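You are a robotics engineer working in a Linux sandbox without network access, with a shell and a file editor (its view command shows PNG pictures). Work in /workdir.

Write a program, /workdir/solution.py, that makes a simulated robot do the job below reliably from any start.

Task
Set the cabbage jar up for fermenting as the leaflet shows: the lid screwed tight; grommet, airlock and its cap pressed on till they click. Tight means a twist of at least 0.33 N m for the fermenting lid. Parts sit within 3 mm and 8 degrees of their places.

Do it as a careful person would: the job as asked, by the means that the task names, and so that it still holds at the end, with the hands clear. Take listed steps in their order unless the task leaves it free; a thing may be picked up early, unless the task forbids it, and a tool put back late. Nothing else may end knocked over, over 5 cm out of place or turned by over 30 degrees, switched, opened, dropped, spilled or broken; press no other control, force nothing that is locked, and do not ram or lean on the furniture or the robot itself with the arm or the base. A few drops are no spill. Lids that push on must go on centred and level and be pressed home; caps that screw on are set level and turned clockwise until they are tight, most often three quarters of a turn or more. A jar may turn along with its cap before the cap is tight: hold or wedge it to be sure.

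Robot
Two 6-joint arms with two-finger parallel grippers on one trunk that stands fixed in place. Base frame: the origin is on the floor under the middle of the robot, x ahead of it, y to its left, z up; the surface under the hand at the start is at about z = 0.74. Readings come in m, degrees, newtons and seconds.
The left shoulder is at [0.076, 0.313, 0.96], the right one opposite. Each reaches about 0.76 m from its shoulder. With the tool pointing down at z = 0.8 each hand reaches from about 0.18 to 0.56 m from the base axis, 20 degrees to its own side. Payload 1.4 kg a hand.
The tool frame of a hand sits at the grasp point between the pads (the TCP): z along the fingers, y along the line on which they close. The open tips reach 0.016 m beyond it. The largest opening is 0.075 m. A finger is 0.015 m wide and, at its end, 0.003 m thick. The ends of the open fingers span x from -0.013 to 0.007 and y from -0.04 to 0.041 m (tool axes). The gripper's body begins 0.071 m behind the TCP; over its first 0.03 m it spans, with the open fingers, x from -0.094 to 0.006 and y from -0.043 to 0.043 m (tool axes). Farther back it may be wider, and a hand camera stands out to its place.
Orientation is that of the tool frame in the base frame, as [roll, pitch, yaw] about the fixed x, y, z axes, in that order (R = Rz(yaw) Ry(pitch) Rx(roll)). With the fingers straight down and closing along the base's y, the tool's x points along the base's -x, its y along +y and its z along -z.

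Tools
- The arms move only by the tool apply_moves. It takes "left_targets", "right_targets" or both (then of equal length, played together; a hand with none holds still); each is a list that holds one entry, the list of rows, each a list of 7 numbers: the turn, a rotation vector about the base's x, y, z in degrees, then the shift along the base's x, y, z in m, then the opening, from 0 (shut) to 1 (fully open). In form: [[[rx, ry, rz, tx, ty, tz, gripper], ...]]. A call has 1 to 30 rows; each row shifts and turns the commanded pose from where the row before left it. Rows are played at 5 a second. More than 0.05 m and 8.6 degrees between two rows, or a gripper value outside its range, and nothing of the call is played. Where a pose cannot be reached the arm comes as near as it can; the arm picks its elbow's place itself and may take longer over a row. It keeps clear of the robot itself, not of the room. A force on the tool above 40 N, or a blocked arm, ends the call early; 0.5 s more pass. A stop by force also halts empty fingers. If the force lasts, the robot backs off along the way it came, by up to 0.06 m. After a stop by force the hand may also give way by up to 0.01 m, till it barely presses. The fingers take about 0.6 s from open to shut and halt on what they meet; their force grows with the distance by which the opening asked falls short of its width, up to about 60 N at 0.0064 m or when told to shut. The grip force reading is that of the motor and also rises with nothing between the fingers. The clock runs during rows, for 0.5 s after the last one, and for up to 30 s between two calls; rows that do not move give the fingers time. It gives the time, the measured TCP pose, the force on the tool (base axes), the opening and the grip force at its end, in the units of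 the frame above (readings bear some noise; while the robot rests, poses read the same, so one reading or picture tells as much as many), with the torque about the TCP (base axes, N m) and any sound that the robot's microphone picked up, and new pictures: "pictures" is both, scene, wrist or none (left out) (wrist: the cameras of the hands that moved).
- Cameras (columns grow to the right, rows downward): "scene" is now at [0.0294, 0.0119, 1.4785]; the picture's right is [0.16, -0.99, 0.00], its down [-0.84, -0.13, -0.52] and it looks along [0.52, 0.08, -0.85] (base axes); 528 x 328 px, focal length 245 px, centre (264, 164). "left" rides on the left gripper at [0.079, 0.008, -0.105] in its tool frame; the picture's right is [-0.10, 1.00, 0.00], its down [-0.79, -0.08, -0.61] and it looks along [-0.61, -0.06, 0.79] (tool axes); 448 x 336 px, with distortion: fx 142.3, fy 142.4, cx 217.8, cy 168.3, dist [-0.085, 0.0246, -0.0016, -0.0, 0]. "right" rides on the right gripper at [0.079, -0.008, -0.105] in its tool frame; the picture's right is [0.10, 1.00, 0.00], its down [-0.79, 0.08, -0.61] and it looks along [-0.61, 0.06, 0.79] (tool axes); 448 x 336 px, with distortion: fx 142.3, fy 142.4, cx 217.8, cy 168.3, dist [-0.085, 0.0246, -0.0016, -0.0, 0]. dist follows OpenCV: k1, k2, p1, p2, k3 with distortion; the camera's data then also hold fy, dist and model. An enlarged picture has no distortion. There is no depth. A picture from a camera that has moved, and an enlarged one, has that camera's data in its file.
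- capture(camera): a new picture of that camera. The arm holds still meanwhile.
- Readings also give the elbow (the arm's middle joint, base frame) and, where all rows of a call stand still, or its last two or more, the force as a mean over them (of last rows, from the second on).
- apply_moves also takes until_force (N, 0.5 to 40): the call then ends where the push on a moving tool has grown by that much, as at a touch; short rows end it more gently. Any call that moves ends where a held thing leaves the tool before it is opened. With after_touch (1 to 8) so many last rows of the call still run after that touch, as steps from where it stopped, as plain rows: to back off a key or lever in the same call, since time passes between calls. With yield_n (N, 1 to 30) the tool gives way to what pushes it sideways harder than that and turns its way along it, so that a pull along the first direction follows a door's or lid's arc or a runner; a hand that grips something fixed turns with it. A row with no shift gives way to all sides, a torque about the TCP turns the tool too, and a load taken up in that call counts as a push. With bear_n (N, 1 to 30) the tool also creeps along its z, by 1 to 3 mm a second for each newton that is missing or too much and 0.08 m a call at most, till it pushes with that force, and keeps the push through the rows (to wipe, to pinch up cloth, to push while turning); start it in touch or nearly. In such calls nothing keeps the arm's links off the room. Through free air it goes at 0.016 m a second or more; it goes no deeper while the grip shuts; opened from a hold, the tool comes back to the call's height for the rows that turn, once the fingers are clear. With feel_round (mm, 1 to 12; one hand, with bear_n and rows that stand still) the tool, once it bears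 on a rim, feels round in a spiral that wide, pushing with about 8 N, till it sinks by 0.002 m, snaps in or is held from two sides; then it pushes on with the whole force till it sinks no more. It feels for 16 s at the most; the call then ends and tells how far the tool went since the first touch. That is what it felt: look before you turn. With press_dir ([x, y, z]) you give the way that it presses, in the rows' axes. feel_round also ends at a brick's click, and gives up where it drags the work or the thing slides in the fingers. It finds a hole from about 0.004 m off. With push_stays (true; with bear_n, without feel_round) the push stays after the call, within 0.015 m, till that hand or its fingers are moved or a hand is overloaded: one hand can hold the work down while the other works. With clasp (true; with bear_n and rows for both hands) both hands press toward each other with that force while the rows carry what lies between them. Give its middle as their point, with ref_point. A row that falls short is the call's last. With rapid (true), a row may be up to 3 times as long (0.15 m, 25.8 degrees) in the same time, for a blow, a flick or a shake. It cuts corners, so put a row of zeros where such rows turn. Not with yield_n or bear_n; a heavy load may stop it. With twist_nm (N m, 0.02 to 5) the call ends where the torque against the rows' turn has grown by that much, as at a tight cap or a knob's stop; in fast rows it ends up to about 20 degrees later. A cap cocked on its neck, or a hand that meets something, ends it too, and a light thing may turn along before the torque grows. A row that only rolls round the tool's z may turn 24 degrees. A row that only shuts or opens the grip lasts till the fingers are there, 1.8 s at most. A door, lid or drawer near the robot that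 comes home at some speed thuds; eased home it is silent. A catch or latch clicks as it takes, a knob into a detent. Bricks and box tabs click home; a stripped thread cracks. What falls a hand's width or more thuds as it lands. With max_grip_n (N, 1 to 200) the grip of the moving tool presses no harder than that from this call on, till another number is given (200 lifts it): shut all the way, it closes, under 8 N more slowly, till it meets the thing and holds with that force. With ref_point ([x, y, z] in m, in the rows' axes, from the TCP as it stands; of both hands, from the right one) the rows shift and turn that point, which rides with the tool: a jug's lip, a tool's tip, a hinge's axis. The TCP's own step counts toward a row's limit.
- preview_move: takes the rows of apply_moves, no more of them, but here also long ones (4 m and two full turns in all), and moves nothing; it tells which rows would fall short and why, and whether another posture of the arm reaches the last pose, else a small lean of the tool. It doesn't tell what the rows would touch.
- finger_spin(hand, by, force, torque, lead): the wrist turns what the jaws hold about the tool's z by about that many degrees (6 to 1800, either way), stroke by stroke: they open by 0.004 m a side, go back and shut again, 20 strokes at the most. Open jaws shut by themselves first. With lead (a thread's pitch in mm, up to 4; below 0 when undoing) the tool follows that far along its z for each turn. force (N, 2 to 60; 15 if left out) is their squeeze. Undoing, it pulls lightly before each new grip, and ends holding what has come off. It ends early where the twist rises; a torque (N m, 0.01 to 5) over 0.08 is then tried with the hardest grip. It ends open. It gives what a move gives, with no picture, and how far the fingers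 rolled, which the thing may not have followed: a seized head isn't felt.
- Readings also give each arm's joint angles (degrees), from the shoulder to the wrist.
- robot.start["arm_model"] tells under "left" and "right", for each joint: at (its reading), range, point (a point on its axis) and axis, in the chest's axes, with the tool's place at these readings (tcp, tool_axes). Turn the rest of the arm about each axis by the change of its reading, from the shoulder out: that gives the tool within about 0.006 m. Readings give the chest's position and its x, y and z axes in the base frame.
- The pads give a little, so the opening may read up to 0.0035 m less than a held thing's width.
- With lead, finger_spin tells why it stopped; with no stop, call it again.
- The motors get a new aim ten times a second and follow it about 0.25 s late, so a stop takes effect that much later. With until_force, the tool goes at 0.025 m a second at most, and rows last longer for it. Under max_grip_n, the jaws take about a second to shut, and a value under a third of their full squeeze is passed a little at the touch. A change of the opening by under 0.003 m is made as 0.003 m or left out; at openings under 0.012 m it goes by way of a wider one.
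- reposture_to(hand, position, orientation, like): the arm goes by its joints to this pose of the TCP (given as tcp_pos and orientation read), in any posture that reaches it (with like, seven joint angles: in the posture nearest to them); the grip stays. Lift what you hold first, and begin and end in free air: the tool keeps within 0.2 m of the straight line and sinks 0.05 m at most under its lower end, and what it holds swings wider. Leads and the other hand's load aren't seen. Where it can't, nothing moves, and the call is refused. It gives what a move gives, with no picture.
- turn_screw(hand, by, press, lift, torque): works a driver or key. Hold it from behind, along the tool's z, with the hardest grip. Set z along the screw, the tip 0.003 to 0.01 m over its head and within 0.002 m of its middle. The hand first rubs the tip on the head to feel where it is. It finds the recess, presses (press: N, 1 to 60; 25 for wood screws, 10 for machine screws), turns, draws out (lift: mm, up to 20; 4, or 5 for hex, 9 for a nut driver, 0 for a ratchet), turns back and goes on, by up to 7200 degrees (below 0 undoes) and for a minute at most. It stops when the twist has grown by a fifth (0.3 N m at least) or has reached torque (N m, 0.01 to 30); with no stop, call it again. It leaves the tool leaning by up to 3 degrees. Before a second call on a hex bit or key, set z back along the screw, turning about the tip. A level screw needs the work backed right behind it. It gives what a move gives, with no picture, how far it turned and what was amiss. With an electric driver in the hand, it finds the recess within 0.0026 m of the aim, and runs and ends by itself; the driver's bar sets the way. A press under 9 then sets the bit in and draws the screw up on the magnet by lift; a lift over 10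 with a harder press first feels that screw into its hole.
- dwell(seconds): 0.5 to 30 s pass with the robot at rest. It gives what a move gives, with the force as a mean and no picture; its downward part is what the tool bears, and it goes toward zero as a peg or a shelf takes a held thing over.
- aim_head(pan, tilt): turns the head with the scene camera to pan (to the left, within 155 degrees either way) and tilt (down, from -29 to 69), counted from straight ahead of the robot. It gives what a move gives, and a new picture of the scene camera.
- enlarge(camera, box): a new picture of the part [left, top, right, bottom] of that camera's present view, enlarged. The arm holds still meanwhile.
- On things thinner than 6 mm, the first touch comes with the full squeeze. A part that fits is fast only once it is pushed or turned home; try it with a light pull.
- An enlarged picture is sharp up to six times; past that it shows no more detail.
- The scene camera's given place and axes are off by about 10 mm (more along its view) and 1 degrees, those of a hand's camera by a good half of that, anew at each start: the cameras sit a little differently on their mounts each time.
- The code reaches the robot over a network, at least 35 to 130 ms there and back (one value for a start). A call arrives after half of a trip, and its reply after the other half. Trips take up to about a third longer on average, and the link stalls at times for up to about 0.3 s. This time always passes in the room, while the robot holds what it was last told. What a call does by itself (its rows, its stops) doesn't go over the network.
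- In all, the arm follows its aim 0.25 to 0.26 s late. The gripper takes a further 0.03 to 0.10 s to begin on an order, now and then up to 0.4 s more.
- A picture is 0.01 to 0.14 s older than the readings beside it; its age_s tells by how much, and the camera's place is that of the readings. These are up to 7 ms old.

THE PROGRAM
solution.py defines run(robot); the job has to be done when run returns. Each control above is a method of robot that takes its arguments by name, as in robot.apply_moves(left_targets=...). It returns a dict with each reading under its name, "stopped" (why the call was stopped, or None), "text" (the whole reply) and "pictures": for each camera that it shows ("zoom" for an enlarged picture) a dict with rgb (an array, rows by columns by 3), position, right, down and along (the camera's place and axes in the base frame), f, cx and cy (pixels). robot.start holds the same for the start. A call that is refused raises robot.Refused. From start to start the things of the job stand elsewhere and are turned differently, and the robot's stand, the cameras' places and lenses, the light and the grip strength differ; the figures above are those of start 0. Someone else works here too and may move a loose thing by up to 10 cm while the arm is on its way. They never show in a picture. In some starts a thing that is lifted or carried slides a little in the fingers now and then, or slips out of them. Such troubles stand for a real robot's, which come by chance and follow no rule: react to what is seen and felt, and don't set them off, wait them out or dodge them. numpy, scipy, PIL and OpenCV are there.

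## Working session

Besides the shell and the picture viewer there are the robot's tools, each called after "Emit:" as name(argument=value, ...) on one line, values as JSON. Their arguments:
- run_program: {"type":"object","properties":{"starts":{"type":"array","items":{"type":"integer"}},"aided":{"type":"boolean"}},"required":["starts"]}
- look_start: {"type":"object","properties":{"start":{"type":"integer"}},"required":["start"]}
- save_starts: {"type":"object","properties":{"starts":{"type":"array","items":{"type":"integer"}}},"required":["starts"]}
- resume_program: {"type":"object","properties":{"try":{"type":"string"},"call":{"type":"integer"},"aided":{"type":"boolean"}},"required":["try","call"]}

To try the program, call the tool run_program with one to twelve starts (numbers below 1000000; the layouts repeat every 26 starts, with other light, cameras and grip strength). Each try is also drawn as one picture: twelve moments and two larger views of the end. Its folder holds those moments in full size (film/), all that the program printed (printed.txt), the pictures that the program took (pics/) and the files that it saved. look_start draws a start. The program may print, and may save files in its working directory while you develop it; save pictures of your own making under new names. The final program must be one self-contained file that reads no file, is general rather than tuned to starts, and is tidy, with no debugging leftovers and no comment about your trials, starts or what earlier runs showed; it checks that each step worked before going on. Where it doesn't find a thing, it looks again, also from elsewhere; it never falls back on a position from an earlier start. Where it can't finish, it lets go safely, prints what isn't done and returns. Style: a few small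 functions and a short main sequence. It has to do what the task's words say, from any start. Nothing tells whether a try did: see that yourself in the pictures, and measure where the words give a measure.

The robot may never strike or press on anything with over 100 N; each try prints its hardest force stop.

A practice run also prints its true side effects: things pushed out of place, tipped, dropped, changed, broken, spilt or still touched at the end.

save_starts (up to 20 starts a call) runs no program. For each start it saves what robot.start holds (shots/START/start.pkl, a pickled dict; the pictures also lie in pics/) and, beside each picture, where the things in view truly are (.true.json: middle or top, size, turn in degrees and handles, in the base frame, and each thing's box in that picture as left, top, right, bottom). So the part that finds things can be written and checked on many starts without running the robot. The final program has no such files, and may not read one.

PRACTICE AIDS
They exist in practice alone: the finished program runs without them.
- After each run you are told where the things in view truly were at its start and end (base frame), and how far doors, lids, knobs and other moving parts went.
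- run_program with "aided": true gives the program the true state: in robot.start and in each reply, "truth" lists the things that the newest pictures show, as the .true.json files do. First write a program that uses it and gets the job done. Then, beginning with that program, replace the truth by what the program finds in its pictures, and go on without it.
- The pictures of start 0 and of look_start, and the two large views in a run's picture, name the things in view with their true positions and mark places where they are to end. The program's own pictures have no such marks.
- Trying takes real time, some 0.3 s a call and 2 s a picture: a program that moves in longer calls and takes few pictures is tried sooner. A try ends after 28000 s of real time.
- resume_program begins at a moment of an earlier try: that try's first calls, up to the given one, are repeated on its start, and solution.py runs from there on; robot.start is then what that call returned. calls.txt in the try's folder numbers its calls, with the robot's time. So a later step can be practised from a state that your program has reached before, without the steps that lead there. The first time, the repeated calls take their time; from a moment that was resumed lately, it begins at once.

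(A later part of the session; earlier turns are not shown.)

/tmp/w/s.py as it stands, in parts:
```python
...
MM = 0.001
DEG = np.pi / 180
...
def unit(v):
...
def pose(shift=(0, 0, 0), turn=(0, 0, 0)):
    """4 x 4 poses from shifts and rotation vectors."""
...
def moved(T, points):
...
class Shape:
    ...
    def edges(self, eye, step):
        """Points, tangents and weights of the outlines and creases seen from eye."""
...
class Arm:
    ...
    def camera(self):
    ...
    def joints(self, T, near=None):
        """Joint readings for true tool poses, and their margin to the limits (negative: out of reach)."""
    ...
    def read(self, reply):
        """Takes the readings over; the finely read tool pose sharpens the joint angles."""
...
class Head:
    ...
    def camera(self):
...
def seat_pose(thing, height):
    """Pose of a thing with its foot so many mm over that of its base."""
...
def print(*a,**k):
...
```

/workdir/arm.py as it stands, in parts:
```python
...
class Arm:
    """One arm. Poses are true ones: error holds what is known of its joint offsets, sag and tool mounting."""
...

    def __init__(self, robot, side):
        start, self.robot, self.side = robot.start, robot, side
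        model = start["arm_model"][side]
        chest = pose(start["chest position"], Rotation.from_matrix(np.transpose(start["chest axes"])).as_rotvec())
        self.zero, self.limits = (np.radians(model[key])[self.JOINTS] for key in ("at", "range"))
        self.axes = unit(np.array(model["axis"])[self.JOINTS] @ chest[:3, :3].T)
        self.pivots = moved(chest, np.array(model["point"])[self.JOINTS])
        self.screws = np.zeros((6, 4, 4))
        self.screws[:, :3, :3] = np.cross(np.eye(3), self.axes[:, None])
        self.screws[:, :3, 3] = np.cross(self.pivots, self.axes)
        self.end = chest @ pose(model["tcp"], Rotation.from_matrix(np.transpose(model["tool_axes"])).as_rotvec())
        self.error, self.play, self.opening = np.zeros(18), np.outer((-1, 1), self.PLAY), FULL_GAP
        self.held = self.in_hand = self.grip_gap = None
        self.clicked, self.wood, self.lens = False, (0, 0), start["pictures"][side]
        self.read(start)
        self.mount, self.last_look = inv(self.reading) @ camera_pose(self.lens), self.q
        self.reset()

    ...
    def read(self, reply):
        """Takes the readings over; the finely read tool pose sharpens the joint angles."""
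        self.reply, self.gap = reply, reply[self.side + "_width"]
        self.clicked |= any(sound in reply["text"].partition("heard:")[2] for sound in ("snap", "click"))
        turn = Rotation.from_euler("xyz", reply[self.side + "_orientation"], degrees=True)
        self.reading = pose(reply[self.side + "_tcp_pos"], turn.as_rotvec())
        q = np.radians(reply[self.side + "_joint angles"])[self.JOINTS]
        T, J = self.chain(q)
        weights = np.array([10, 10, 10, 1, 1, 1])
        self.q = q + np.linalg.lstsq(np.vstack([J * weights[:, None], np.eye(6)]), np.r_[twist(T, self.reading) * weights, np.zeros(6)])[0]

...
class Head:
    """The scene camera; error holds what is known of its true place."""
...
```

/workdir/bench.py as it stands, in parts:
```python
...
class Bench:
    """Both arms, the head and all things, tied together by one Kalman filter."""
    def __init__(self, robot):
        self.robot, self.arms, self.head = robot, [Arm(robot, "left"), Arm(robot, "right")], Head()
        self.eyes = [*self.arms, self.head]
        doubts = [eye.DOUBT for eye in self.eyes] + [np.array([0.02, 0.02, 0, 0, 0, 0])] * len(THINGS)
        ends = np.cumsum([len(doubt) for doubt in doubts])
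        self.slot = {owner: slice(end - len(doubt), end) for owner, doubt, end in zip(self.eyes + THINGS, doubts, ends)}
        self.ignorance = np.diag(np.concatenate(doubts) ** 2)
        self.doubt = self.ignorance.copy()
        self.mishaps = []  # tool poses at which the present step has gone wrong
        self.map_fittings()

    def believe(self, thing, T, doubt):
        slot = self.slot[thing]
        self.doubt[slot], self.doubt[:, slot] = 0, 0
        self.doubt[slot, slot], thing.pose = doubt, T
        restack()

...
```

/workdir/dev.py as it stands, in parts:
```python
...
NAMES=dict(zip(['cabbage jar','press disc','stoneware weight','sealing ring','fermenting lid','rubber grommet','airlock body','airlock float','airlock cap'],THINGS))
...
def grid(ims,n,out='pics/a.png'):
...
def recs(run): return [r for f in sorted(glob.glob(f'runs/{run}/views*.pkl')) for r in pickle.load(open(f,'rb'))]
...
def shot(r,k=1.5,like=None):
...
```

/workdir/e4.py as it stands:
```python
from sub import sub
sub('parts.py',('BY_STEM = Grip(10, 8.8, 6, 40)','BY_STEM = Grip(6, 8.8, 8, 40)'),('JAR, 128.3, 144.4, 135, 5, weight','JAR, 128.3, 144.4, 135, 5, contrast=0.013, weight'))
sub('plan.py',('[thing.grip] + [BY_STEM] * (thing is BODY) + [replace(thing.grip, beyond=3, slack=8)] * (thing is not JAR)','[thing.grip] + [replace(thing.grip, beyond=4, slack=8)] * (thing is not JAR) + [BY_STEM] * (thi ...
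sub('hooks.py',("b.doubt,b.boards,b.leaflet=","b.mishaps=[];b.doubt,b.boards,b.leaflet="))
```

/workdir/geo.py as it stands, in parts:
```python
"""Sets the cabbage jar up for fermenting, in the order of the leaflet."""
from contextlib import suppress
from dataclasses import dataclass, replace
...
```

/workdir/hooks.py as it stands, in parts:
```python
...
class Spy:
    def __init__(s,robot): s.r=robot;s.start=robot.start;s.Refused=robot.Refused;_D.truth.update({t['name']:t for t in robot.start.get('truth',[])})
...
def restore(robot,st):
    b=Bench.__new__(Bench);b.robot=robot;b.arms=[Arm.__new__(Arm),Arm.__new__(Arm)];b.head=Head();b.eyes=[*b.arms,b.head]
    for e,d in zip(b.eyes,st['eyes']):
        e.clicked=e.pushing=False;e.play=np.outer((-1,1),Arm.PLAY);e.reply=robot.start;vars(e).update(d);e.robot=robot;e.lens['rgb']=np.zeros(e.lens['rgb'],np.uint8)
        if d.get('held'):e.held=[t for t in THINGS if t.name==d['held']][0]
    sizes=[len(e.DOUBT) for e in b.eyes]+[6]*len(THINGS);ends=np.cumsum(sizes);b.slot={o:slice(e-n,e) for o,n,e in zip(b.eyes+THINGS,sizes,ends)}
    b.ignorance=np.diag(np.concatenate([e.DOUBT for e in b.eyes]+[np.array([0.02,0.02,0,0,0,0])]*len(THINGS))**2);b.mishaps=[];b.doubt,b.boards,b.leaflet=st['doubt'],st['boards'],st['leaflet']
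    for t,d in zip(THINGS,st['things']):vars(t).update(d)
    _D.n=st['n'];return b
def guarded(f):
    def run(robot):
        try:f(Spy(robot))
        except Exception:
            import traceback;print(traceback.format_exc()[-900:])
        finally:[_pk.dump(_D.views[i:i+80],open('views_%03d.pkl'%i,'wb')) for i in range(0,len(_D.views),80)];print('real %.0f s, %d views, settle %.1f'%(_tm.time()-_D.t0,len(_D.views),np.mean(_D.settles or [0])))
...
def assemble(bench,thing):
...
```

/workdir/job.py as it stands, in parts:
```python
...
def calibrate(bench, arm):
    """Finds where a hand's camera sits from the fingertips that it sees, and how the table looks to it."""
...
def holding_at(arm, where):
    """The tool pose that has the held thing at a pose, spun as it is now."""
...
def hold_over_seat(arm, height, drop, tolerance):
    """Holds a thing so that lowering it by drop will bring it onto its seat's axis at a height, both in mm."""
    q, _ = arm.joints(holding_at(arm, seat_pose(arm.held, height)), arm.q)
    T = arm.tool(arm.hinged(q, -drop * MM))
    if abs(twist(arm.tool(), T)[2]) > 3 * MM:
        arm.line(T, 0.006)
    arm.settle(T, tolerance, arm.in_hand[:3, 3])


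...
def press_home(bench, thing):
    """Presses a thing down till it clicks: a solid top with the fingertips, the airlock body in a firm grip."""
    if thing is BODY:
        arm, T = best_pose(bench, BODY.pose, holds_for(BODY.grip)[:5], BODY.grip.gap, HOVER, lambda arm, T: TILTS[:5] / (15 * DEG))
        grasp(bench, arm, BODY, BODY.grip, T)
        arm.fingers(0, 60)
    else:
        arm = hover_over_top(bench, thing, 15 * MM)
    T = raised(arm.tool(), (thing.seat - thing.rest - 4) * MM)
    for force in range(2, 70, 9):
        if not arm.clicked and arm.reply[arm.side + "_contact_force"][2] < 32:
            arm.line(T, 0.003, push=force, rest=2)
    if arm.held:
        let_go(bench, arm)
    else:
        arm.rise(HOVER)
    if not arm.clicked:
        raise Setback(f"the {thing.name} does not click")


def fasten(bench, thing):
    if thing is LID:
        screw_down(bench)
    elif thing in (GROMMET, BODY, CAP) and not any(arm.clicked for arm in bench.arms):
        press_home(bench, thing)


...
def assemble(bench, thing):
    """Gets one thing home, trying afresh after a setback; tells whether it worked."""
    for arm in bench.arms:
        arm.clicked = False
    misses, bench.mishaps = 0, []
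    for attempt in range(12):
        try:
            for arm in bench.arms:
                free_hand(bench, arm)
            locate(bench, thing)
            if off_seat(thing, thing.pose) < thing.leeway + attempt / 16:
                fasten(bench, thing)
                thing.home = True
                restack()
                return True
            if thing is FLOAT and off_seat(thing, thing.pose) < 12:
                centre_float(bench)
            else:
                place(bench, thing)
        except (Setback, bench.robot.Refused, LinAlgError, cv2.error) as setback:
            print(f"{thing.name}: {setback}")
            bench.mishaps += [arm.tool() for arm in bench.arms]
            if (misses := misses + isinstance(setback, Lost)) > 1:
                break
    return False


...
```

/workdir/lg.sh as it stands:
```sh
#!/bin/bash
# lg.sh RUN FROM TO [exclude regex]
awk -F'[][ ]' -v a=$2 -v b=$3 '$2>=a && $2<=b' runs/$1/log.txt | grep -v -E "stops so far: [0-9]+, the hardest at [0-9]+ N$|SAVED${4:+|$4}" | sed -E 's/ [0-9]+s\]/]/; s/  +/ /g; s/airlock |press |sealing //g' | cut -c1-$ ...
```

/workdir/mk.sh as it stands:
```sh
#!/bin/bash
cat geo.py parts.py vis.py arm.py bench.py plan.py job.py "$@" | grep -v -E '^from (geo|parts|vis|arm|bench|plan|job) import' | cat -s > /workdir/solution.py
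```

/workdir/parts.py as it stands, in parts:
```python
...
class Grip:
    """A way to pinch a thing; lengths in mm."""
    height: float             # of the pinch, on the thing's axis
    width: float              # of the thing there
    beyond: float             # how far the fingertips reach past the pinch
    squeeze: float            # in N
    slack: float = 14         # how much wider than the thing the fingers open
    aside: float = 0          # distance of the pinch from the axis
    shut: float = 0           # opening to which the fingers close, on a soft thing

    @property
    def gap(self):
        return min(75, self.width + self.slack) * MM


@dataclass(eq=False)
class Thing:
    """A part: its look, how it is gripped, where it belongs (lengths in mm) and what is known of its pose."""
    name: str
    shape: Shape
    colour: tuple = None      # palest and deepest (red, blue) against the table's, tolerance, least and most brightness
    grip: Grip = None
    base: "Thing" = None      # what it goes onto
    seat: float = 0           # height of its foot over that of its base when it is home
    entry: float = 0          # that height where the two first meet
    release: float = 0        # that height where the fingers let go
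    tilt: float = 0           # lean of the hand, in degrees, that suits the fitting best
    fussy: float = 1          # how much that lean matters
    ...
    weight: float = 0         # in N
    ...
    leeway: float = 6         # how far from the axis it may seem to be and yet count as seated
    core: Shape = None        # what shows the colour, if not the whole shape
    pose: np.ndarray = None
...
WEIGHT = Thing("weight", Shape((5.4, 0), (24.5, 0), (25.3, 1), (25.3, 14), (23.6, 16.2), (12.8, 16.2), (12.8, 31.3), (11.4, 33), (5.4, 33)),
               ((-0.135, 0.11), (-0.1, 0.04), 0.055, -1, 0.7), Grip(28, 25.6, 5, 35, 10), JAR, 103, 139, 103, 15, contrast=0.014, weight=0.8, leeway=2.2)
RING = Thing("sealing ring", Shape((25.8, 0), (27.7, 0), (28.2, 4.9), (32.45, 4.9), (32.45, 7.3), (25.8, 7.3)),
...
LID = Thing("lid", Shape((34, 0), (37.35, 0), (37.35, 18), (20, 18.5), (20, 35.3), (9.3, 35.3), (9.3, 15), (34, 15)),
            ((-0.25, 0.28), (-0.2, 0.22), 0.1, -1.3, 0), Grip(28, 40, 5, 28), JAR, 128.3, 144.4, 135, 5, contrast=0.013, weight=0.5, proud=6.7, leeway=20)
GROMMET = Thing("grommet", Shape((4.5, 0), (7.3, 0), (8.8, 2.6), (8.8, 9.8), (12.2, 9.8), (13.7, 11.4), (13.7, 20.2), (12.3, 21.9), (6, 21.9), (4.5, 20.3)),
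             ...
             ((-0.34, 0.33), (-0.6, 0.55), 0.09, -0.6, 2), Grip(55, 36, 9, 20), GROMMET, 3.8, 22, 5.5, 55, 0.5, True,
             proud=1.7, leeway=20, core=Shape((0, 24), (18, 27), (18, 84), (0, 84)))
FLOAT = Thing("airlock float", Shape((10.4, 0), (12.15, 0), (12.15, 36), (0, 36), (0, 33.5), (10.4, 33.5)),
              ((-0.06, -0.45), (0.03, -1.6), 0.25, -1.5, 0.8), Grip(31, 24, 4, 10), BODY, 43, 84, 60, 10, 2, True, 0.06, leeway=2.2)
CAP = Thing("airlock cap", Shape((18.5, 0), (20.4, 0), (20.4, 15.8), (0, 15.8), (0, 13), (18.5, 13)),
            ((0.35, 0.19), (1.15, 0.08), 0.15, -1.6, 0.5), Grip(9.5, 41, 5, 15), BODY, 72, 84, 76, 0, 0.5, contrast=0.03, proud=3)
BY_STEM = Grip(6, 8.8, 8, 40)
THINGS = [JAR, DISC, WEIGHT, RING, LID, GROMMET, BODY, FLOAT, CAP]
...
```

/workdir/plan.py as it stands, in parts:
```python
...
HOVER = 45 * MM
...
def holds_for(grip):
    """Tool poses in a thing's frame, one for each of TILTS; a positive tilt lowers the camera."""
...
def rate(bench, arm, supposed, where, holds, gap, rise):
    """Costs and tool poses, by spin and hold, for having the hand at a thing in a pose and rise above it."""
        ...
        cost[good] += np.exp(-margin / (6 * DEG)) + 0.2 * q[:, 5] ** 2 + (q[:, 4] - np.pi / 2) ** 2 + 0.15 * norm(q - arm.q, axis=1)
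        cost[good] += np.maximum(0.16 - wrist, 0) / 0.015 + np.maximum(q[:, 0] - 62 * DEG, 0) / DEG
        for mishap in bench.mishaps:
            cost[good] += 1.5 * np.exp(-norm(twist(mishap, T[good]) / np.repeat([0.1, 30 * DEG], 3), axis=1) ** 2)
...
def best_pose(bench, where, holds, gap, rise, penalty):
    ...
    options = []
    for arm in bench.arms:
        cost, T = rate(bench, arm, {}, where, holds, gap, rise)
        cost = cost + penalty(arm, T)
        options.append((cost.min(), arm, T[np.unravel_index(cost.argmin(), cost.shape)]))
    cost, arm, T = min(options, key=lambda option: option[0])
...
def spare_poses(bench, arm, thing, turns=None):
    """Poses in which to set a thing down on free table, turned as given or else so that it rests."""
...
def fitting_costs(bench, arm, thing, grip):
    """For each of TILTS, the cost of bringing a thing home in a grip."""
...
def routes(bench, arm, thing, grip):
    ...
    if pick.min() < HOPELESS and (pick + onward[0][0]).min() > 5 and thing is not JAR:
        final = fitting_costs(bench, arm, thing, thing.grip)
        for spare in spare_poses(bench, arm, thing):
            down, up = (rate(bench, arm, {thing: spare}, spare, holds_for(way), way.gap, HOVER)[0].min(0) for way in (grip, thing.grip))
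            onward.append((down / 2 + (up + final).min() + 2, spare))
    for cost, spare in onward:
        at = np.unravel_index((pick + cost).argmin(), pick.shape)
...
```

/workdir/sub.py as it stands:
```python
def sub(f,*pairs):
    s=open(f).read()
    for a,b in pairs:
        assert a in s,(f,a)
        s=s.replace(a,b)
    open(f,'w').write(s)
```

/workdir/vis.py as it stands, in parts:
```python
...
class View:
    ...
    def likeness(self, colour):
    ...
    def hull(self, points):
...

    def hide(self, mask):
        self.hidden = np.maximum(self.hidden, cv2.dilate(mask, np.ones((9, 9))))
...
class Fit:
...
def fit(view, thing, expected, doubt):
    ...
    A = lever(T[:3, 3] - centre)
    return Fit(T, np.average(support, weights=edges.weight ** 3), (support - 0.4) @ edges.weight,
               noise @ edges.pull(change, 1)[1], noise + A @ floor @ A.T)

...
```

View /workdir/pics/a.png

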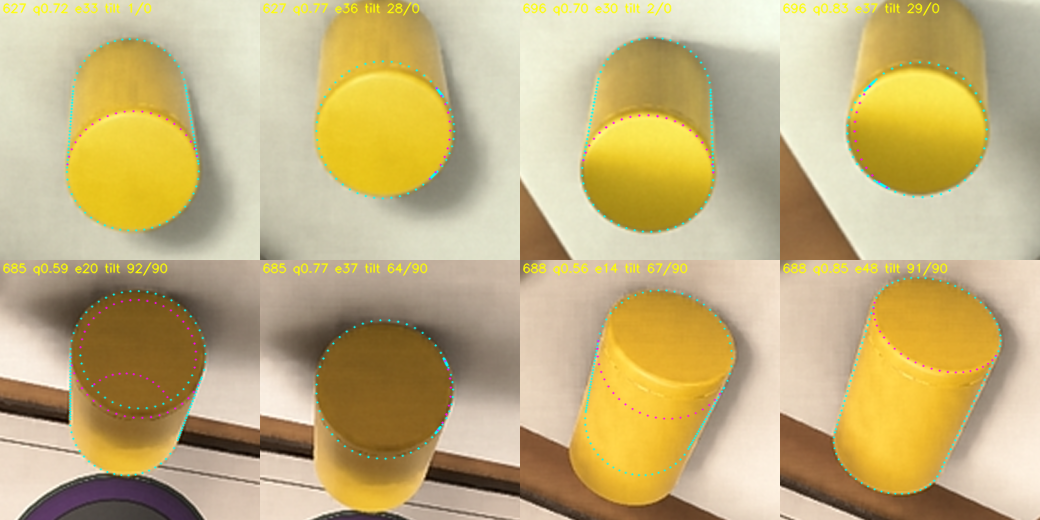

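```bash
cd /workdir && cat > e5.py <<'EOF'
from sub import sub
sub('vis.py',('''    return Fit(T, np.average(support, weights=edges.weight ** 3), (support - 0.4) @ edges.weight,
''','''    return Fit(T, np.average(support, weights=edges.weight ** 3), (support - 0.4) @ edges.weight * (1 - 0.9 * view.spill(thing, T)),
'''),
('''    def hide(self, mask):''','''    def spill(self, thing, T):
        """How much of a thing's colour shows just outside its outline at a pose."""
        inner, outer = (cv2.dilate(self.hull(moved(T, thing.shape.mesh)), np.ones((size, size))) for size in (7, 21))
        return self.likeness(thing.colour)[outer > inner].sum() / (1 + (outer > inner).sum())

    def hide(self, mask):'''))
sub('plan.py',('np.maximum(q[:, 0] - 62 * DEG, 0) / DEG\n','np.maximum(q[:, :3] / DEG - (62, 90, 135), 0) @ (1, 1, 0.2)\n'))
EOF
python e5.py; W=130 ./lg.sh 035_start40 545 640 "see scene (jar|airlock cap)" | tail -22 | cut -c1-120;  for s in 4:255:273 0:222:234 34:392:405 4:455:470; do IFS=: read a b c <<< $s; echo "== $a"; W=140 ./lg.sh 035_start$a $b $c "see scene|see .* (jar|sealing|lid)" | sed -E 's/ t \[[^]]*\]//; s/ q5.*//'; done
```

```text
[564] push 11 f [2.4, -1.3, 15.1] t [0.04, 0.04, -0.01] z 217.6 q5 -3 gap 34.7
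[565] >> apply_moves heard: snap
[565] push 20 f [2.2, -2.3, 20.2] t [0.05, 0.28, 0.0] z 215.4 q5 -3 gap 34.7
[565] let go body [-1.9 0.2 -0.1] TRUE rel [-1.0 0.0] foot 158 tilt 0
[568] ## float disc [ 0.0 -2.0] foot 100 tilt 0 weight [ 0.0 -2.0] foot 104 tilt 0 jar [0.274, -0.005, 0.811]
[583] see left float q 0.73 step 3.5 err [-7.7 5.7 -1.2] tilt 88.9/89
[583] see left float q 0.71 step 1.6 err [-7.2 4.2 -1.1] tilt 91.0/89
[583] route float right tilt -90 grip 31 4 q [ 6.9 50.4 83.1 47.2 92.2 90.6] spare [-0.7 0.7 0.0] 18.6s
[588] see right float q 0.82 step 39.8 err [-10.9 7.6 0.4] tilt 88.8/89
[588] see right float q 0.78 step 0.8 err [-10.8 7.5 0.5] tilt 93.3/89
[590] see right float q 0.81 step 36.3 err [-10.3 7.9 0.4] tilt 89.3/89
[590] see right float q 0.80 step 0.4 err [-10.3 7.8 0.3] tilt 90.0/89
[592] grasp right float gap 24.2
[594] sight float q 0.87 0.94 moved [-4.9 0.1 1.2] 2.0 deg tilt 92.2
[597] push 2 f [-2.4, -0.5, 2.6] t [0.04, -0.02, 0.05] z 20.2 q5 52 gap 24.2
[613] !! float: the arm does not get where it is sent
[626] see right float q 0.77 step 33.9 err [-8.1 1.4 0.3] tilt 88.5/89
[626] see right float q 0.76 step 0.4 err [-7.9 1.2 0.4] tilt 91.8/89
[626] route float right tilt -45 grip 31 4 q [ 39.9 18.9 151.7 2.2 137.6 81.3] spare [0.0 0.0 1.0] 9.1s
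[629] grasp right float gap 55.0
[629] !! float: the arm does not get where it is sent
[633] !! float: the arm does not get where it is sent
== 4
[255] sight lid q 0.56 0.57 0.74 0.49 moved [ 0.2 -0.1 -0.0] 0.3 deg tilt 0.4 off [ 1.0 -0.9 174.6] TRUE rel [-1.0 2.0] foot 174 tilt 0
[257] sight lid q 0.53 0.53 0.83 0.39 moved [-0.0 0.0 0.1] 0.1 deg tilt 2.5 off [ 1.3 -2.8 160.0] TRUE rel [0.0 0.0] foot 159 tilt 3
[260] sight lid q 0.60 0.60 0.86 moved [ 0.0 0.1 -0.1] 0.1 deg tilt 0.9 off [ 0.4 -0.2 151.1] TRUE rel [-2.0 2.0] foot 150 tilt 1
[268] push 0 f [-1.2, 1.9, 4.5] z 181.5
[271] sight lid q 0.62 0.62 moved [-1.5 -0.3 0.1] 2.3 deg tilt 0.8
[272] push 0 f [-0.8, 2.7, 6.1] z 182.0
[272] !! lid: the lid does not go in
== 0
[222] sight lid q 0.74 0.75 0.82 0.84 moved [ 0.5 -0.2 0.0] 1.8 deg tilt 2.1 off [ -0.5 -2.1 179.3] TRUE rel [-2.0 -1.0] foot 179 tilt 2
[225] sight lid q 0.75 0.75 0.85 0.44 moved [-0.0 0.1 -0.1] 0.2 deg tilt 2.1 off [ 0.3 -2.6 156.9] TRUE rel [-2.0 -1.0] foot 157 tilt 2
[227] sight lid q 0.76 0.77 0.89 moved [ 0.1 -0.0 0.0] 0.0 deg tilt 1.3 off [ 0.7 -2.0 148.5] TRUE rel [-2.0 -1.0] foot 149 tilt 2
[230] push 0 f [-1.7, 1.4, 5.3] z 184.8
[231] >> apply_moves stopped in row 5 (left hand): it sank and bears again, or is held from two sides; the commanded pose is now the measure
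[233] sight lid q 0.72 0.70 moved [-6.7 0.8 -1.5] 12.8 deg tilt 11.3
[233] !! lid: the lid goes in askew
== 34
[394] see right grommet q 0.95 step 2.3 err [-8.4 3.1 -0.5] tilt 5.9/6
[394] route grommet right tilt 16 grip 17 5 q [ 28.8 61.1 57.6 47.5 90.0 -21.9] spare None 0.9s
[397] see right grommet q 0.92 step 1.9 err [-6.5 3.3 -0.6] tilt 5.9/6
[399] see right grommet q 0.88 step 0.3 err [-6.7 3.3 -0.6] tilt 5.8/6
[403] >> apply_moves stopped in row 2 (right hand): the held thing left the tool; the commanded pose is now the measured one
[404] grasp right grommet gap 19.9
[404] !! grommet: the fingers missed the grommet
== 4
[456] sight grommet q 0.70 0.71 moved [-2.4 -0.1 4.1] 0.2 deg tilt 60.0
[458] sight grommet q 0.64 0.62 0.77 moved [ 0.1 -0.5 -0.1] 0.2 deg tilt 0.6 off [-3.0 0.3 71.7] TRUE rel [-5.0 4.0] foot 202 tilt 1
[463] sight grommet q 0.77 0.80 0.72 moved [ 2.2 0.7 -3.1] 0.8 deg tilt 2.6 off [-2.1 1.5 49.3] TRUE rel [-3.0 2.0] foot 178 tilt 3
[466] sight grommet q 0.75 0.77 0.72 moved [ 0.3 0.1 -0.4] 0.4 deg tilt 1.8 off [-0.4 -1.3 41.0] TRUE rel [ 0.0 -1.0] foot 170 tilt 2
[468] push 0 f [0.9, 0.2, 0.5] z 180.1
[469] sight grommet q 0.56 0.61 moved [10.3 0.4 -3.6] 21.4 deg tilt 21.8
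[469] !! grommet: the grommet goes in askew
```

```bash
cd /workdir && cat t20.py | head -30; python - <<'EOF'
import glob,re
for f in sorted(glob.glob('runs/03[45]*/log.txt')):
    s=open(f).read();o=[f[5:-8].replace('start','')]
    for n,k in(('press disc','D'),('weight','W'),('airlock float','F')):
        for m in re.finditer(r'seated %s (\S+) \[\s*(\S+)\s+(\S+).*TRUE rel \[\s*(\S+)\s+(\S+)\]'%n,s):o.append('%s %s,%s/%d,%d'%(k,m[2],m[3],float(m[4]),float(m[5])))
    d=[('%d,%d'%(float(m[1]),float(m[2]))) for m in re.finditer(r'## [a-z ]+ disc \[\s*(\S+)\s+(\S+)\] foot 100',s)]
    print(*o,'|',d[0],d[1],d[3],d[-1])
EOF
```

```text
import re,glob,sys,numpy as np
from collections import defaultdict
np.set_printoptions(precision=1,suppress=True,floatmode='fixed')
base={'disc':0,'weight':0,'ring':0,'lid':0,'grommet':128.3,'body':154,'float':157.8,'cap':157.8}
S=defaultdict(list);num=r'[-\d. ]+'
for run in sys.argv[1:]:
  for f in sorted(glob.glob(f'runs/{run}/log.txt')):
    side='left'
    for l in open(f):
        if m:=re.search(r'grasp (left|right)',l):side=m[1]
        if m:=re.search(rf'sight (?:\w+ )?(\w+) q .* off \[({num})\] TRUE rel \[({num})\] foot (\d+)',l):
            o=np.array(m[2].split(),float);t=np.r_[np.array(m[3].split(),float),float(m[4])-base[m[1]]];e=o-t
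            if abs(e).max()<10:
                a=np.radians(-58 if side=='left' else 58);S[m[1]].append([e[0]*np.cos(a)+e[1]*np.sin(a),-e[0]*np.sin(a)+e[1]*np.cos(a),e[2]])
                if m[1]=='grommet':S['g',f[5:15]].append(S[m[1]][-1])
for k,v in S.items():print(k,len(v),'out side up: mean',np.mean(v,0),'sd',np.std(v,0),*([np.array(v)[:9,2]] if k[0]=='g' and k!='grommet' else []))
034_12 D -0.3,-3.1/0,-2 D 0.6,-3.1/0,-2 D 0.5,-1.4/0,-1 W -0.1,-1.0/0,-1 F 1.4,-0.6/2,-1 | 0,-1 0,-1 1,-1 0,-1
034_14 D -0.2,-1.7/-1,0 W -0.2,-0.5/1,0 | -1,0 1,-1 1,-1 1,-1
034_2 D -1.6,-1.1/-2,0 W -0.9,-0.3/-1,0 F -1.1,1.2/-1,1 | -2,0 -1,-1 -1,0 0,-1
034_3 D -2.6,2.3/-2,3 D -2.3,2.8/-3,3 D -0.1,1.7/0,2 W -0.5,-1.5/0,-1 F 1.0,-0.6/1,-1 | 0,2 0,-1 -1,-1 -1,-1
034_4 D -1.5,0.5/-1,2 W -0.8,0.7/-1,1 | -1,2 -1,1 -1,1 -1,1
034_6 D -0.1,0.2/0,2 W 0.2,-0.2/1,0 F -2.2,-2.8/-2,-3 F -2.1,-1.7/-2,-2 F -1.9,-1.2/-2,-2 | 0,2 1,0 1,-1 1,-1
034_7 D 0.5,1.8/1,3 W -0.7,0.1/-1,1 F -0.5,-0.6/0,-1 | 1,3 -1,0 -1,0 -1,0
034_8 D 0.1,-1.0/0,0 W 0.2,0.3/0,0 | 0,0 1,-1 0,-2 0,-2
035_0 D 0.0,1.3/0,1 W 0.9,-0.3/0,-1 F 0.1,2.0/0,3 | 0,1 0,0 0,0 0,1
035_1 D -0.6,-0.1/0,1 W -1.3,-0.9/-1,-1 F 0.4,0.3/0,0 | 0,1 0,-1 0,-1 0,-1
035_10 D 0.1,-1.1/0,-1 W 0.9,-1.5/0,0 F 0.5,-0.0/1,0 | 0,-1 0,0 0,0 0,-1
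035_11 D 0.4,0.2/0,-1 W -0.1,-1.8/1,-2 F 1.5,-2.7/2,-2 F 0.7,-1.8/1,-2 | 0,-1 0,-1 0,0 0,0
035_13 D 0.3,-0.1/0,2 W 0.4,0.2/0,1 F -2.8,-2.8/-3,-3 F -2.2,-2.1/-2,-2 F -1.9,-1.4/-2,-1 | 0,2 0,1 0,0 0,-2
035_15 D -0.7,0.4/-2,1 W 0.1,0.8/-1,1 F 2.2,2.6/2,3 F 1.6,2.0/2,3 F 1.8,2.3/2,3 F 0.7,0.5/1,1 | -2,1 0,0 0,1 0,1
035_34 D 0.5,1.7/-2,0 W 0.2,-2.4/0,-2 W 0.2,-2.6/0,-2 W 1.7,0.0/2,0 F 0.3,-0.2/1,0 | -2,0 2,1 3,0 3,0
035_4 D -3.0,5.0/-3,5 D -3.2,4.9/-3,5 D 1.4,-1.7/1,-1 W 0.0,0.9/0,0 F -0.1,-0.0/0,0 | 1,-1 0,0 1,1 1,1
035_40 D -0.1,0.8/0,1 W 0.1,-1.2/0,-1 F 0.4,0.0/1,0 | 0,1 0,-1 0,-2 1,-2
035_9 D 1.8,-0.7/1,0 W 1.0,-1.2/1,-1 F -1.2,2.3/-1,3 F -1.1,2.6/-1,3 F 0.5,1.0/1,2 | 1,0 2,-2 1,-2 1,-2
```

```bash
cd /workdir && python t20.py '03[45]*' | grep -v "^('g"; cat > t29.py <<'EOF'
from dev import *
ims=[]
for run,ns in (('035_start4',(260,)),('035_start0',(227,))):
    for r in recs(run):
        if r['n'] in ns:ims.append(shot(r,1.25))
grid(ims,2)
EOF
python t29.py
```

```text
disc 54 out side up: mean [1.3 0.9 1.6] sd [1.1 0.8 1.4]
weight 54 out side up: mean [0.1 0.6 0.4] sd [1.3 0.8 1.0]
ring 60 out side up: mean [ 1.1 -0.5 -0.2] sd [0.8 0.7 0.9]
lid 72 out side up: mean [ 2.2 -0.1  0.4] sd [1.0 0.9 1.1]
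grommet 60 out side up: mean [ 0.7 -0.2 -0.7] sd [1.8 0.8 1.7]
body 54 out side up: mean [ 1.9 -0.7 -0.8] sd [1.1 1.2 1.2]
float 45 out side up: mean [ 1.2  0.1 -0.8] sd [1.2 0.6 0.9]
cap 45 out side up: mean [-0.4  0.2  0.2] sd [0.9 0.5 0.9]
```

View /workdir/pics/a.png

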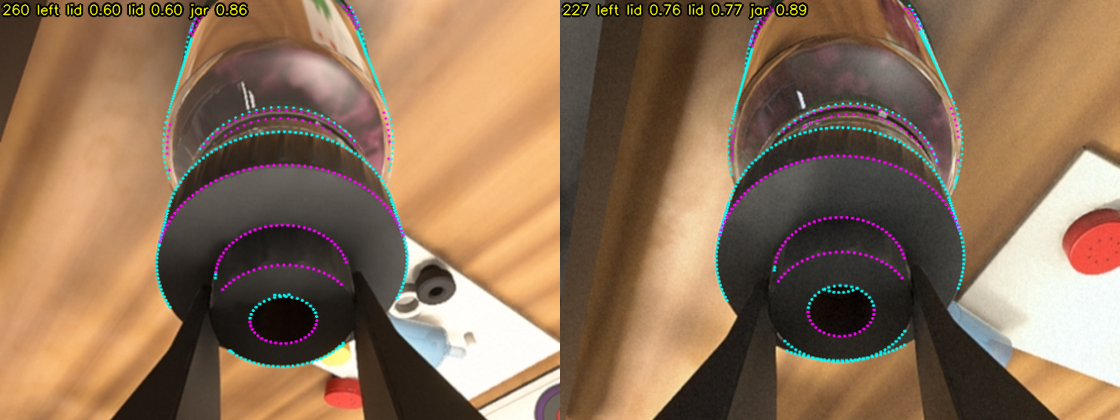

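```bash
cd /workdir && cat > e6.py <<'EOF'
from sub import sub
sub('plan.py',('''        final = fitting_costs(bench, arm, thing, thing.grip)
        for spare in spare_poses(bench, arm, thing):
            down, up = (rate(bench, arm, {thing: spare}, spare, holds_for(way), way.gap, HOVER)[0].min(0) for way in (grip, thing.grip))
            onward.append((down / 2 + (up + final).min() + 2, spare))
''','''        spares, final = spare_poses(bench, arm, thing), fitting_costs(bench, arm, thing, thing.grip)
        down, up = (np.array([rate(bench, arm, {thing: spare}, spare, holds_for(way), way.gap, HOVER)[0].min(0) for spare in spares])
                    for way in (grip, thing.grip))
        final = np.minimum(final, (up / 2 + (up + final).min(1, keepdims=True) + 2).min(0))
        onward += zip(down / 2 + (up + final).min(1, keepdims=True) + 2, spares)
'''))
sub('job.py',('''    q, _ = arm.joints(holding_at(arm, seat_pose(arm.held, height)), arm.q)
''','''    seat = seat_pose(arm.held, height)
    seat[:2, 3] += arm.held.parallax * MM * unit((seat - arm.camera())[:2, 3])
    q, _ = arm.joints(holding_at(arm, seat), arm.q)
'''),('thing.leeway + attempt / 16','thing.leeway + attempt / 10'))
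sub('parts.py',('''    core: Shape = None ''','''    parallax: float = 1.1     # how far beyond its seat a hand's camera sees it when it is right over it
    core: Shape = None '''),
('weight=0.8, leeway=2.2','weight=0.8, leeway=1.3, parallax=0'),('0.06, leeway=2.2','0.06, leeway=1.6'),('proud=6.7, leeway=20','proud=6.7, leeway=20, parallax=2.2'),
('proud=1.7, leeway=20','proud=1.7, leeway=20, parallax=1.8'),('proud=3)','proud=3, parallax=0)'))
EOF
python e6.py; python - <<'EOF'
from dev import *
for run in sorted(glob.glob('runs/03[45]*')):
    last={};out=[]
    for r in recs(run[5:]):
        for k,t in r['truth'].items():
            if k in NAMES:continue
            key=(k,round(t['centre'][1]/0.019)) if 'plug' in k else k
            if key in last and (abs(t.get('yaw',0)-last[key].get('yaw',0))>1.5 or norm(np.subtract(t['centre'],last[key]['centre']))>0.0025):out.append((r['n'],k,t.get('yaw'),last[key].get('yaw')))
            last[key]=t
    if out:print(run,out[:4])
EOF
grep -E "##|route" runs/035_start15/log.txt | cut -c1-120 | tail -9
```

```text
runs/035_start15 [(355, 'green hose plug', 2.0, 10.0), (408, 'green hose plug', -12.0, -15.0), (408, 'red hose plug', -17.0, -19.0), (456, 'green hose plug', 17.0, 2.0)]
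[218 404s] route lid left tilt 16 grip 28 5 q [-17.1  60.5  58.1  49.7  78.5  -0.5] spare None 1.0s
[327 634s] ## grommet disc [0.0 1.0] foot 100 tilt 0 weight [0.0 1.0] foot 104 tilt 0 jar [0.258, -0.014, 0.811]
[340 659s] route grommet right tilt 0 grip 17 5 q [31.6 51.2 77.3 51.2 90.6 -1.5] spare None 1.0s
[385 739s] ## airlock body disc [0.0 1.0] foot 100 tilt 0 weight [0.0 1.0] foot 104 tilt 0 jar [0.258, -0.014, 0.811]
[398 762s] route airlock body right tilt -45 grip 55 9 q [ 2.0 57.2 80.3 -3.0 84.1 -7.5] spare None 1.8s
[450 860s] ## airlock float disc [0.0 1.0] foot 100 tilt 0 weight [0.0 1.0] foot 104 tilt 0 jar [0.258, -0.014, 0.811]
[464 882s] route airlock float left tilt 16 grip 31 4 q [ 36.1  36.6 102.9  26.6  87.7  -7.1] spare None 1.4s
[597 1053s] ## airlock cap disc [0.0 1.0] foot 100 tilt 0 weight [0.0 1.0] foot 104 tilt 0 jar [0.258, -0.014, 0.811]
[610 1074s] route airlock cap left tilt 32 grip 9.5 5 q [26.9 69.3 48.1 33.0 89.1 -3.5] spare None 0.7s
```

```bash
cd /workdir && cat > e7.py <<'EOF'
from sub import sub
sub('geo.py',('from contextlib import suppress','import re\nfrom contextlib import suppress'))
sub('arm.py',('''    def __init__(self, robot, side):
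        start, self.robot, self.side = robot.start, robot, side''','''    def __init__(self, robot, side, heard):
        start, self.robot, self.side, self.heard = robot.start, robot, side, heard'''),
('self.clicked, self.wood, self.lens = False, (0, 0), start','self.wood, self.lens = (0, 0), start'),
('''self.clicked |= any(sound in reply["text"].partition("heard:")[2] for sound in ("snap", "click"))''','''self.heard += re.findall("snap|click|pop", reply["text"].partition("heard:")[2])'''))
sub('bench.py',('''        self.robot, self.arms, self.head = robot, [Arm(robot, "left"), Arm(robot, "right")], Head()
''','''        self.heard, self.mishaps = [], []  # of the present step: its sounds, and the tool poses at which it went wrong
        self.robot, self.arms, self.head = robot, [Arm(robot, side, self.heard) for side in ("left", "right")], Head()
'''),('''        self.mishaps = []  # tool poses at which the present step has gone wrong
''',''),
('''    def believe(self''','''    @property
    def clicked(self):
        """Whether a part has been heard to snap home, and not to pop out again."""
        return self.heard[-1:] not in ([], ["pop"])

    def believe(self'''))
sub('job.py',('if not arm.clicked and','if not bench.clicked and'),('if not arm.clicked:','if not bench.clicked:'),
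('not any(arm.clicked for arm in bench.arms)','not bench.clicked'),
('''    for arm in bench.arms:
        arm.clicked = False
    misses, bench.mishaps = 0, []
    for attempt in range(12):''','''    bench.heard.clear()
    bench.mishaps.clear()
    misses = 0
    for attempt in range(16):'''),('thing.leeway + attempt / 10','thing.leeway + min(attempt / 10, 1.2)'))
s=open('job.py').read()
s=s[:s.index('def run(robot)')]+'''def withdraw(bench):
    """Empties both hands and takes them out of the way."""
    for step in (free_hand, park):
        for arm in bench.arms:
            with suppress(Setback, bench.robot.Refused):
                step(bench, arm)


def run(robot):
    bench = Bench(robot)
    withdraw(bench)
    for arm in bench.arms:
        calibrate(bench, arm)
    if not all(assemble(bench, thing) for thing in THINGS):
        print("Not done:", ", ".join(thing.name for thing in THINGS if not thing.home))
    withdraw(bench)
'''
open('job.py','w').write(s)
sub('hooks.py',('e.clicked=e.pushing=False;',''),('b.mishaps=[];','b.mishaps=[];b.heard=b.arms[0].heard=b.arms[1].heard=[];'))
open('mk.sh','w').write('''#!/bin/bash
python - "$@" <<'END'
import re,sys
parts=[re.sub(r'(?m)^from (geo|parts|vis|arm|bench|plan|job) import.*\\n','',open(f).read()).strip('\\n') for f in 'geo.py parts.py vis.py arm.py bench.py plan.py job.py'.split()+sys.argv[1:]]
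open('/workdir/solution.py','w').write('\\n\\n\\n'.join(parts)+'\\n')
END
''')
EOF
python e7.py; ./mk.sh; python -c "import solution"; python -m pyflakes solution.py 2>&1 | head; awk 'length>140{print FILENAME":"FNR": "$0}' geo.py parts.py vis.py arm.py bench.py plan.py job.py; python - <<'EOF'
import re,collections
s=open('/workdir/solution.py').read()
c=collections.Counter(re.findall(r'[A-Za-z_]\w*',re.sub(r'""".*?"""|#.*','',s)))
names=set(re.findall(r'(?m)^\s*(?:def|class) (\w+)',s))|set(re.findall(r'\b[A-Z_]{3,}\b',s))|set(re.findall(r'self\.(\w+)',s))
print([n for n in names if c[n]<2],len(s.splitlines()))
EOF
```

```text
python3.13: No module named pyflakes
parts.py:49: JAR = Thing("jar", Shape((0, 0), (47.5, 0), (47.5, 13), (46, 14), (46, 98), (43.7, 104.7), (39.6, 111.3), (36, 116), (31.2, 120.5), (31.2, 122.7),
parts.py:51:             ((0.1, 0.32), (0.42, 0.52), 0.17, -1.6, 0.4), Grip(131, 65, 8, 60), tilt=10, weight=9, leeway=30, core=Shape((0, 78), (44, 78), (44, 100), (0, 100)))
parts.py:55:                ((-0.135, 0.11), (-0.1, 0.04), 0.055, -1, 0.7), Grip(28, 25.6, 5, 35, 10), JAR, 103, 139, 103, 15, contrast=0.014, weight=0.8, leeway=1.3, parallax=0)
parts.py:57:              ((0.43, 0.06), (0.7, -0.13), 0.14, -1.3, 0.6), Grip(6, 6.6, 4.5, 10, aside=29.1), JAR, 137.2, 142, 137.2, 10, contrast=0.03, leeway=2.7)
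parts.py:59:             ((-0.25, 0.28), (-0.2, 0.22), 0.1, -1.3, 0), Grip(28, 40, 5, 28), JAR, 128.3, 144.4, 135, 5, contrast=0.013, weight=0.5, proud=6.7, leeway=20, parallax=2.2)
parts.py:60: GROMMET = Thing("grommet", Shape((4.5, 0), (7.3, 0), (8.8, 2.6), (8.8, 9.8), (12.2, 9.8), (13.7, 11.4), (13.7, 20.2), (12.3, 21.9), (6, 21.9), (4.5, 20.3)),
parts.py:61:                 ((-0.2, 0.26), (-0.1, 0.15), 0.15, -3, -0.6), Grip(17, 26.4, 5, 60, shut=22.5), LID, 25.7, 35.3, 27.5, 0, 0.5, True, proud=1.5)
parts.py:62: BODY = Thing("airlock body", Shape((0, 0), (3.3, 0), (4.4, 1.6), (4.4, 18.1), (8, 18.1), (8, 20.9), (18.1, 27.3), (18.1, 84), (16.5, 84), (16.5, 31), (0, 31)),
parts.py:68:             ((0.35, 0.19), (1.15, 0.08), 0.15, -1.6, 0.5), Grip(9.5, 41, 5, 15), BODY, 72, 84, 76, 0, 0.5, contrast=0.03, proud=3, parallax=0)
parts.py:71: MARKS = {DISC: [JAR], WEIGHT: [JAR], RING: [JAR], LID: [JAR, RING], GROMMET: [LID], BODY: [LID, GROMMET], FLOAT: [LID, BODY], CAP: [LID, BODY]}
vis.py:157:         changes = RANDOM.multivariate_normal(np.zeros(6), doubt, 1500, method="cholesky") * np.linspace(0, 1.5 * scatter, 1500)[:, None] ** 0.5 * scatter ** 0.5
arm.py:17: HOUSING = MM * np.vstack([block(np.linspace(-94, 6, 5), (-45, 0, 45), (-60, -100)), block((-78, -44, -10), (-34, 0, 34), (-140, -185, -240)),
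arm.py:23:     return np.vstack([block(np.linspace(back, front, 2 + int((front - back) / 0.012)), side * (gap / 2 + np.array([0, thick])), TIP - height)
arm.py:142:             self.read(self.robot.reposture_to(hand=self.side, position=self.reply[self.side + "_tcp_pos"], orientation=self.reply[self.side + "_orientation"],
bench.py:170:         yield box_distance(moved(inv(pose(np.r_[self.leaflet, TABLE], (0, LEAFLET_LEAN, 0))), points), (0.05, 0, 0.15), (0.05, LEAFLET_SIZE[1] / 2, 0.15))
plan.py:18:     return pose(np.array([0, grip.aside, grip.height]) * MM) @ pose(turn=np.outer(-TILTS, (0, 1, 0))) @ DOWN @ pose(UP * (grip.beyond * MM - TIP))
['THRESH_BINARY_INV', 'THRESH_OTSU', 'INTER_LINEAR', 'BORDER_REPLICATE', 'TM_CCORR'] 1491
```

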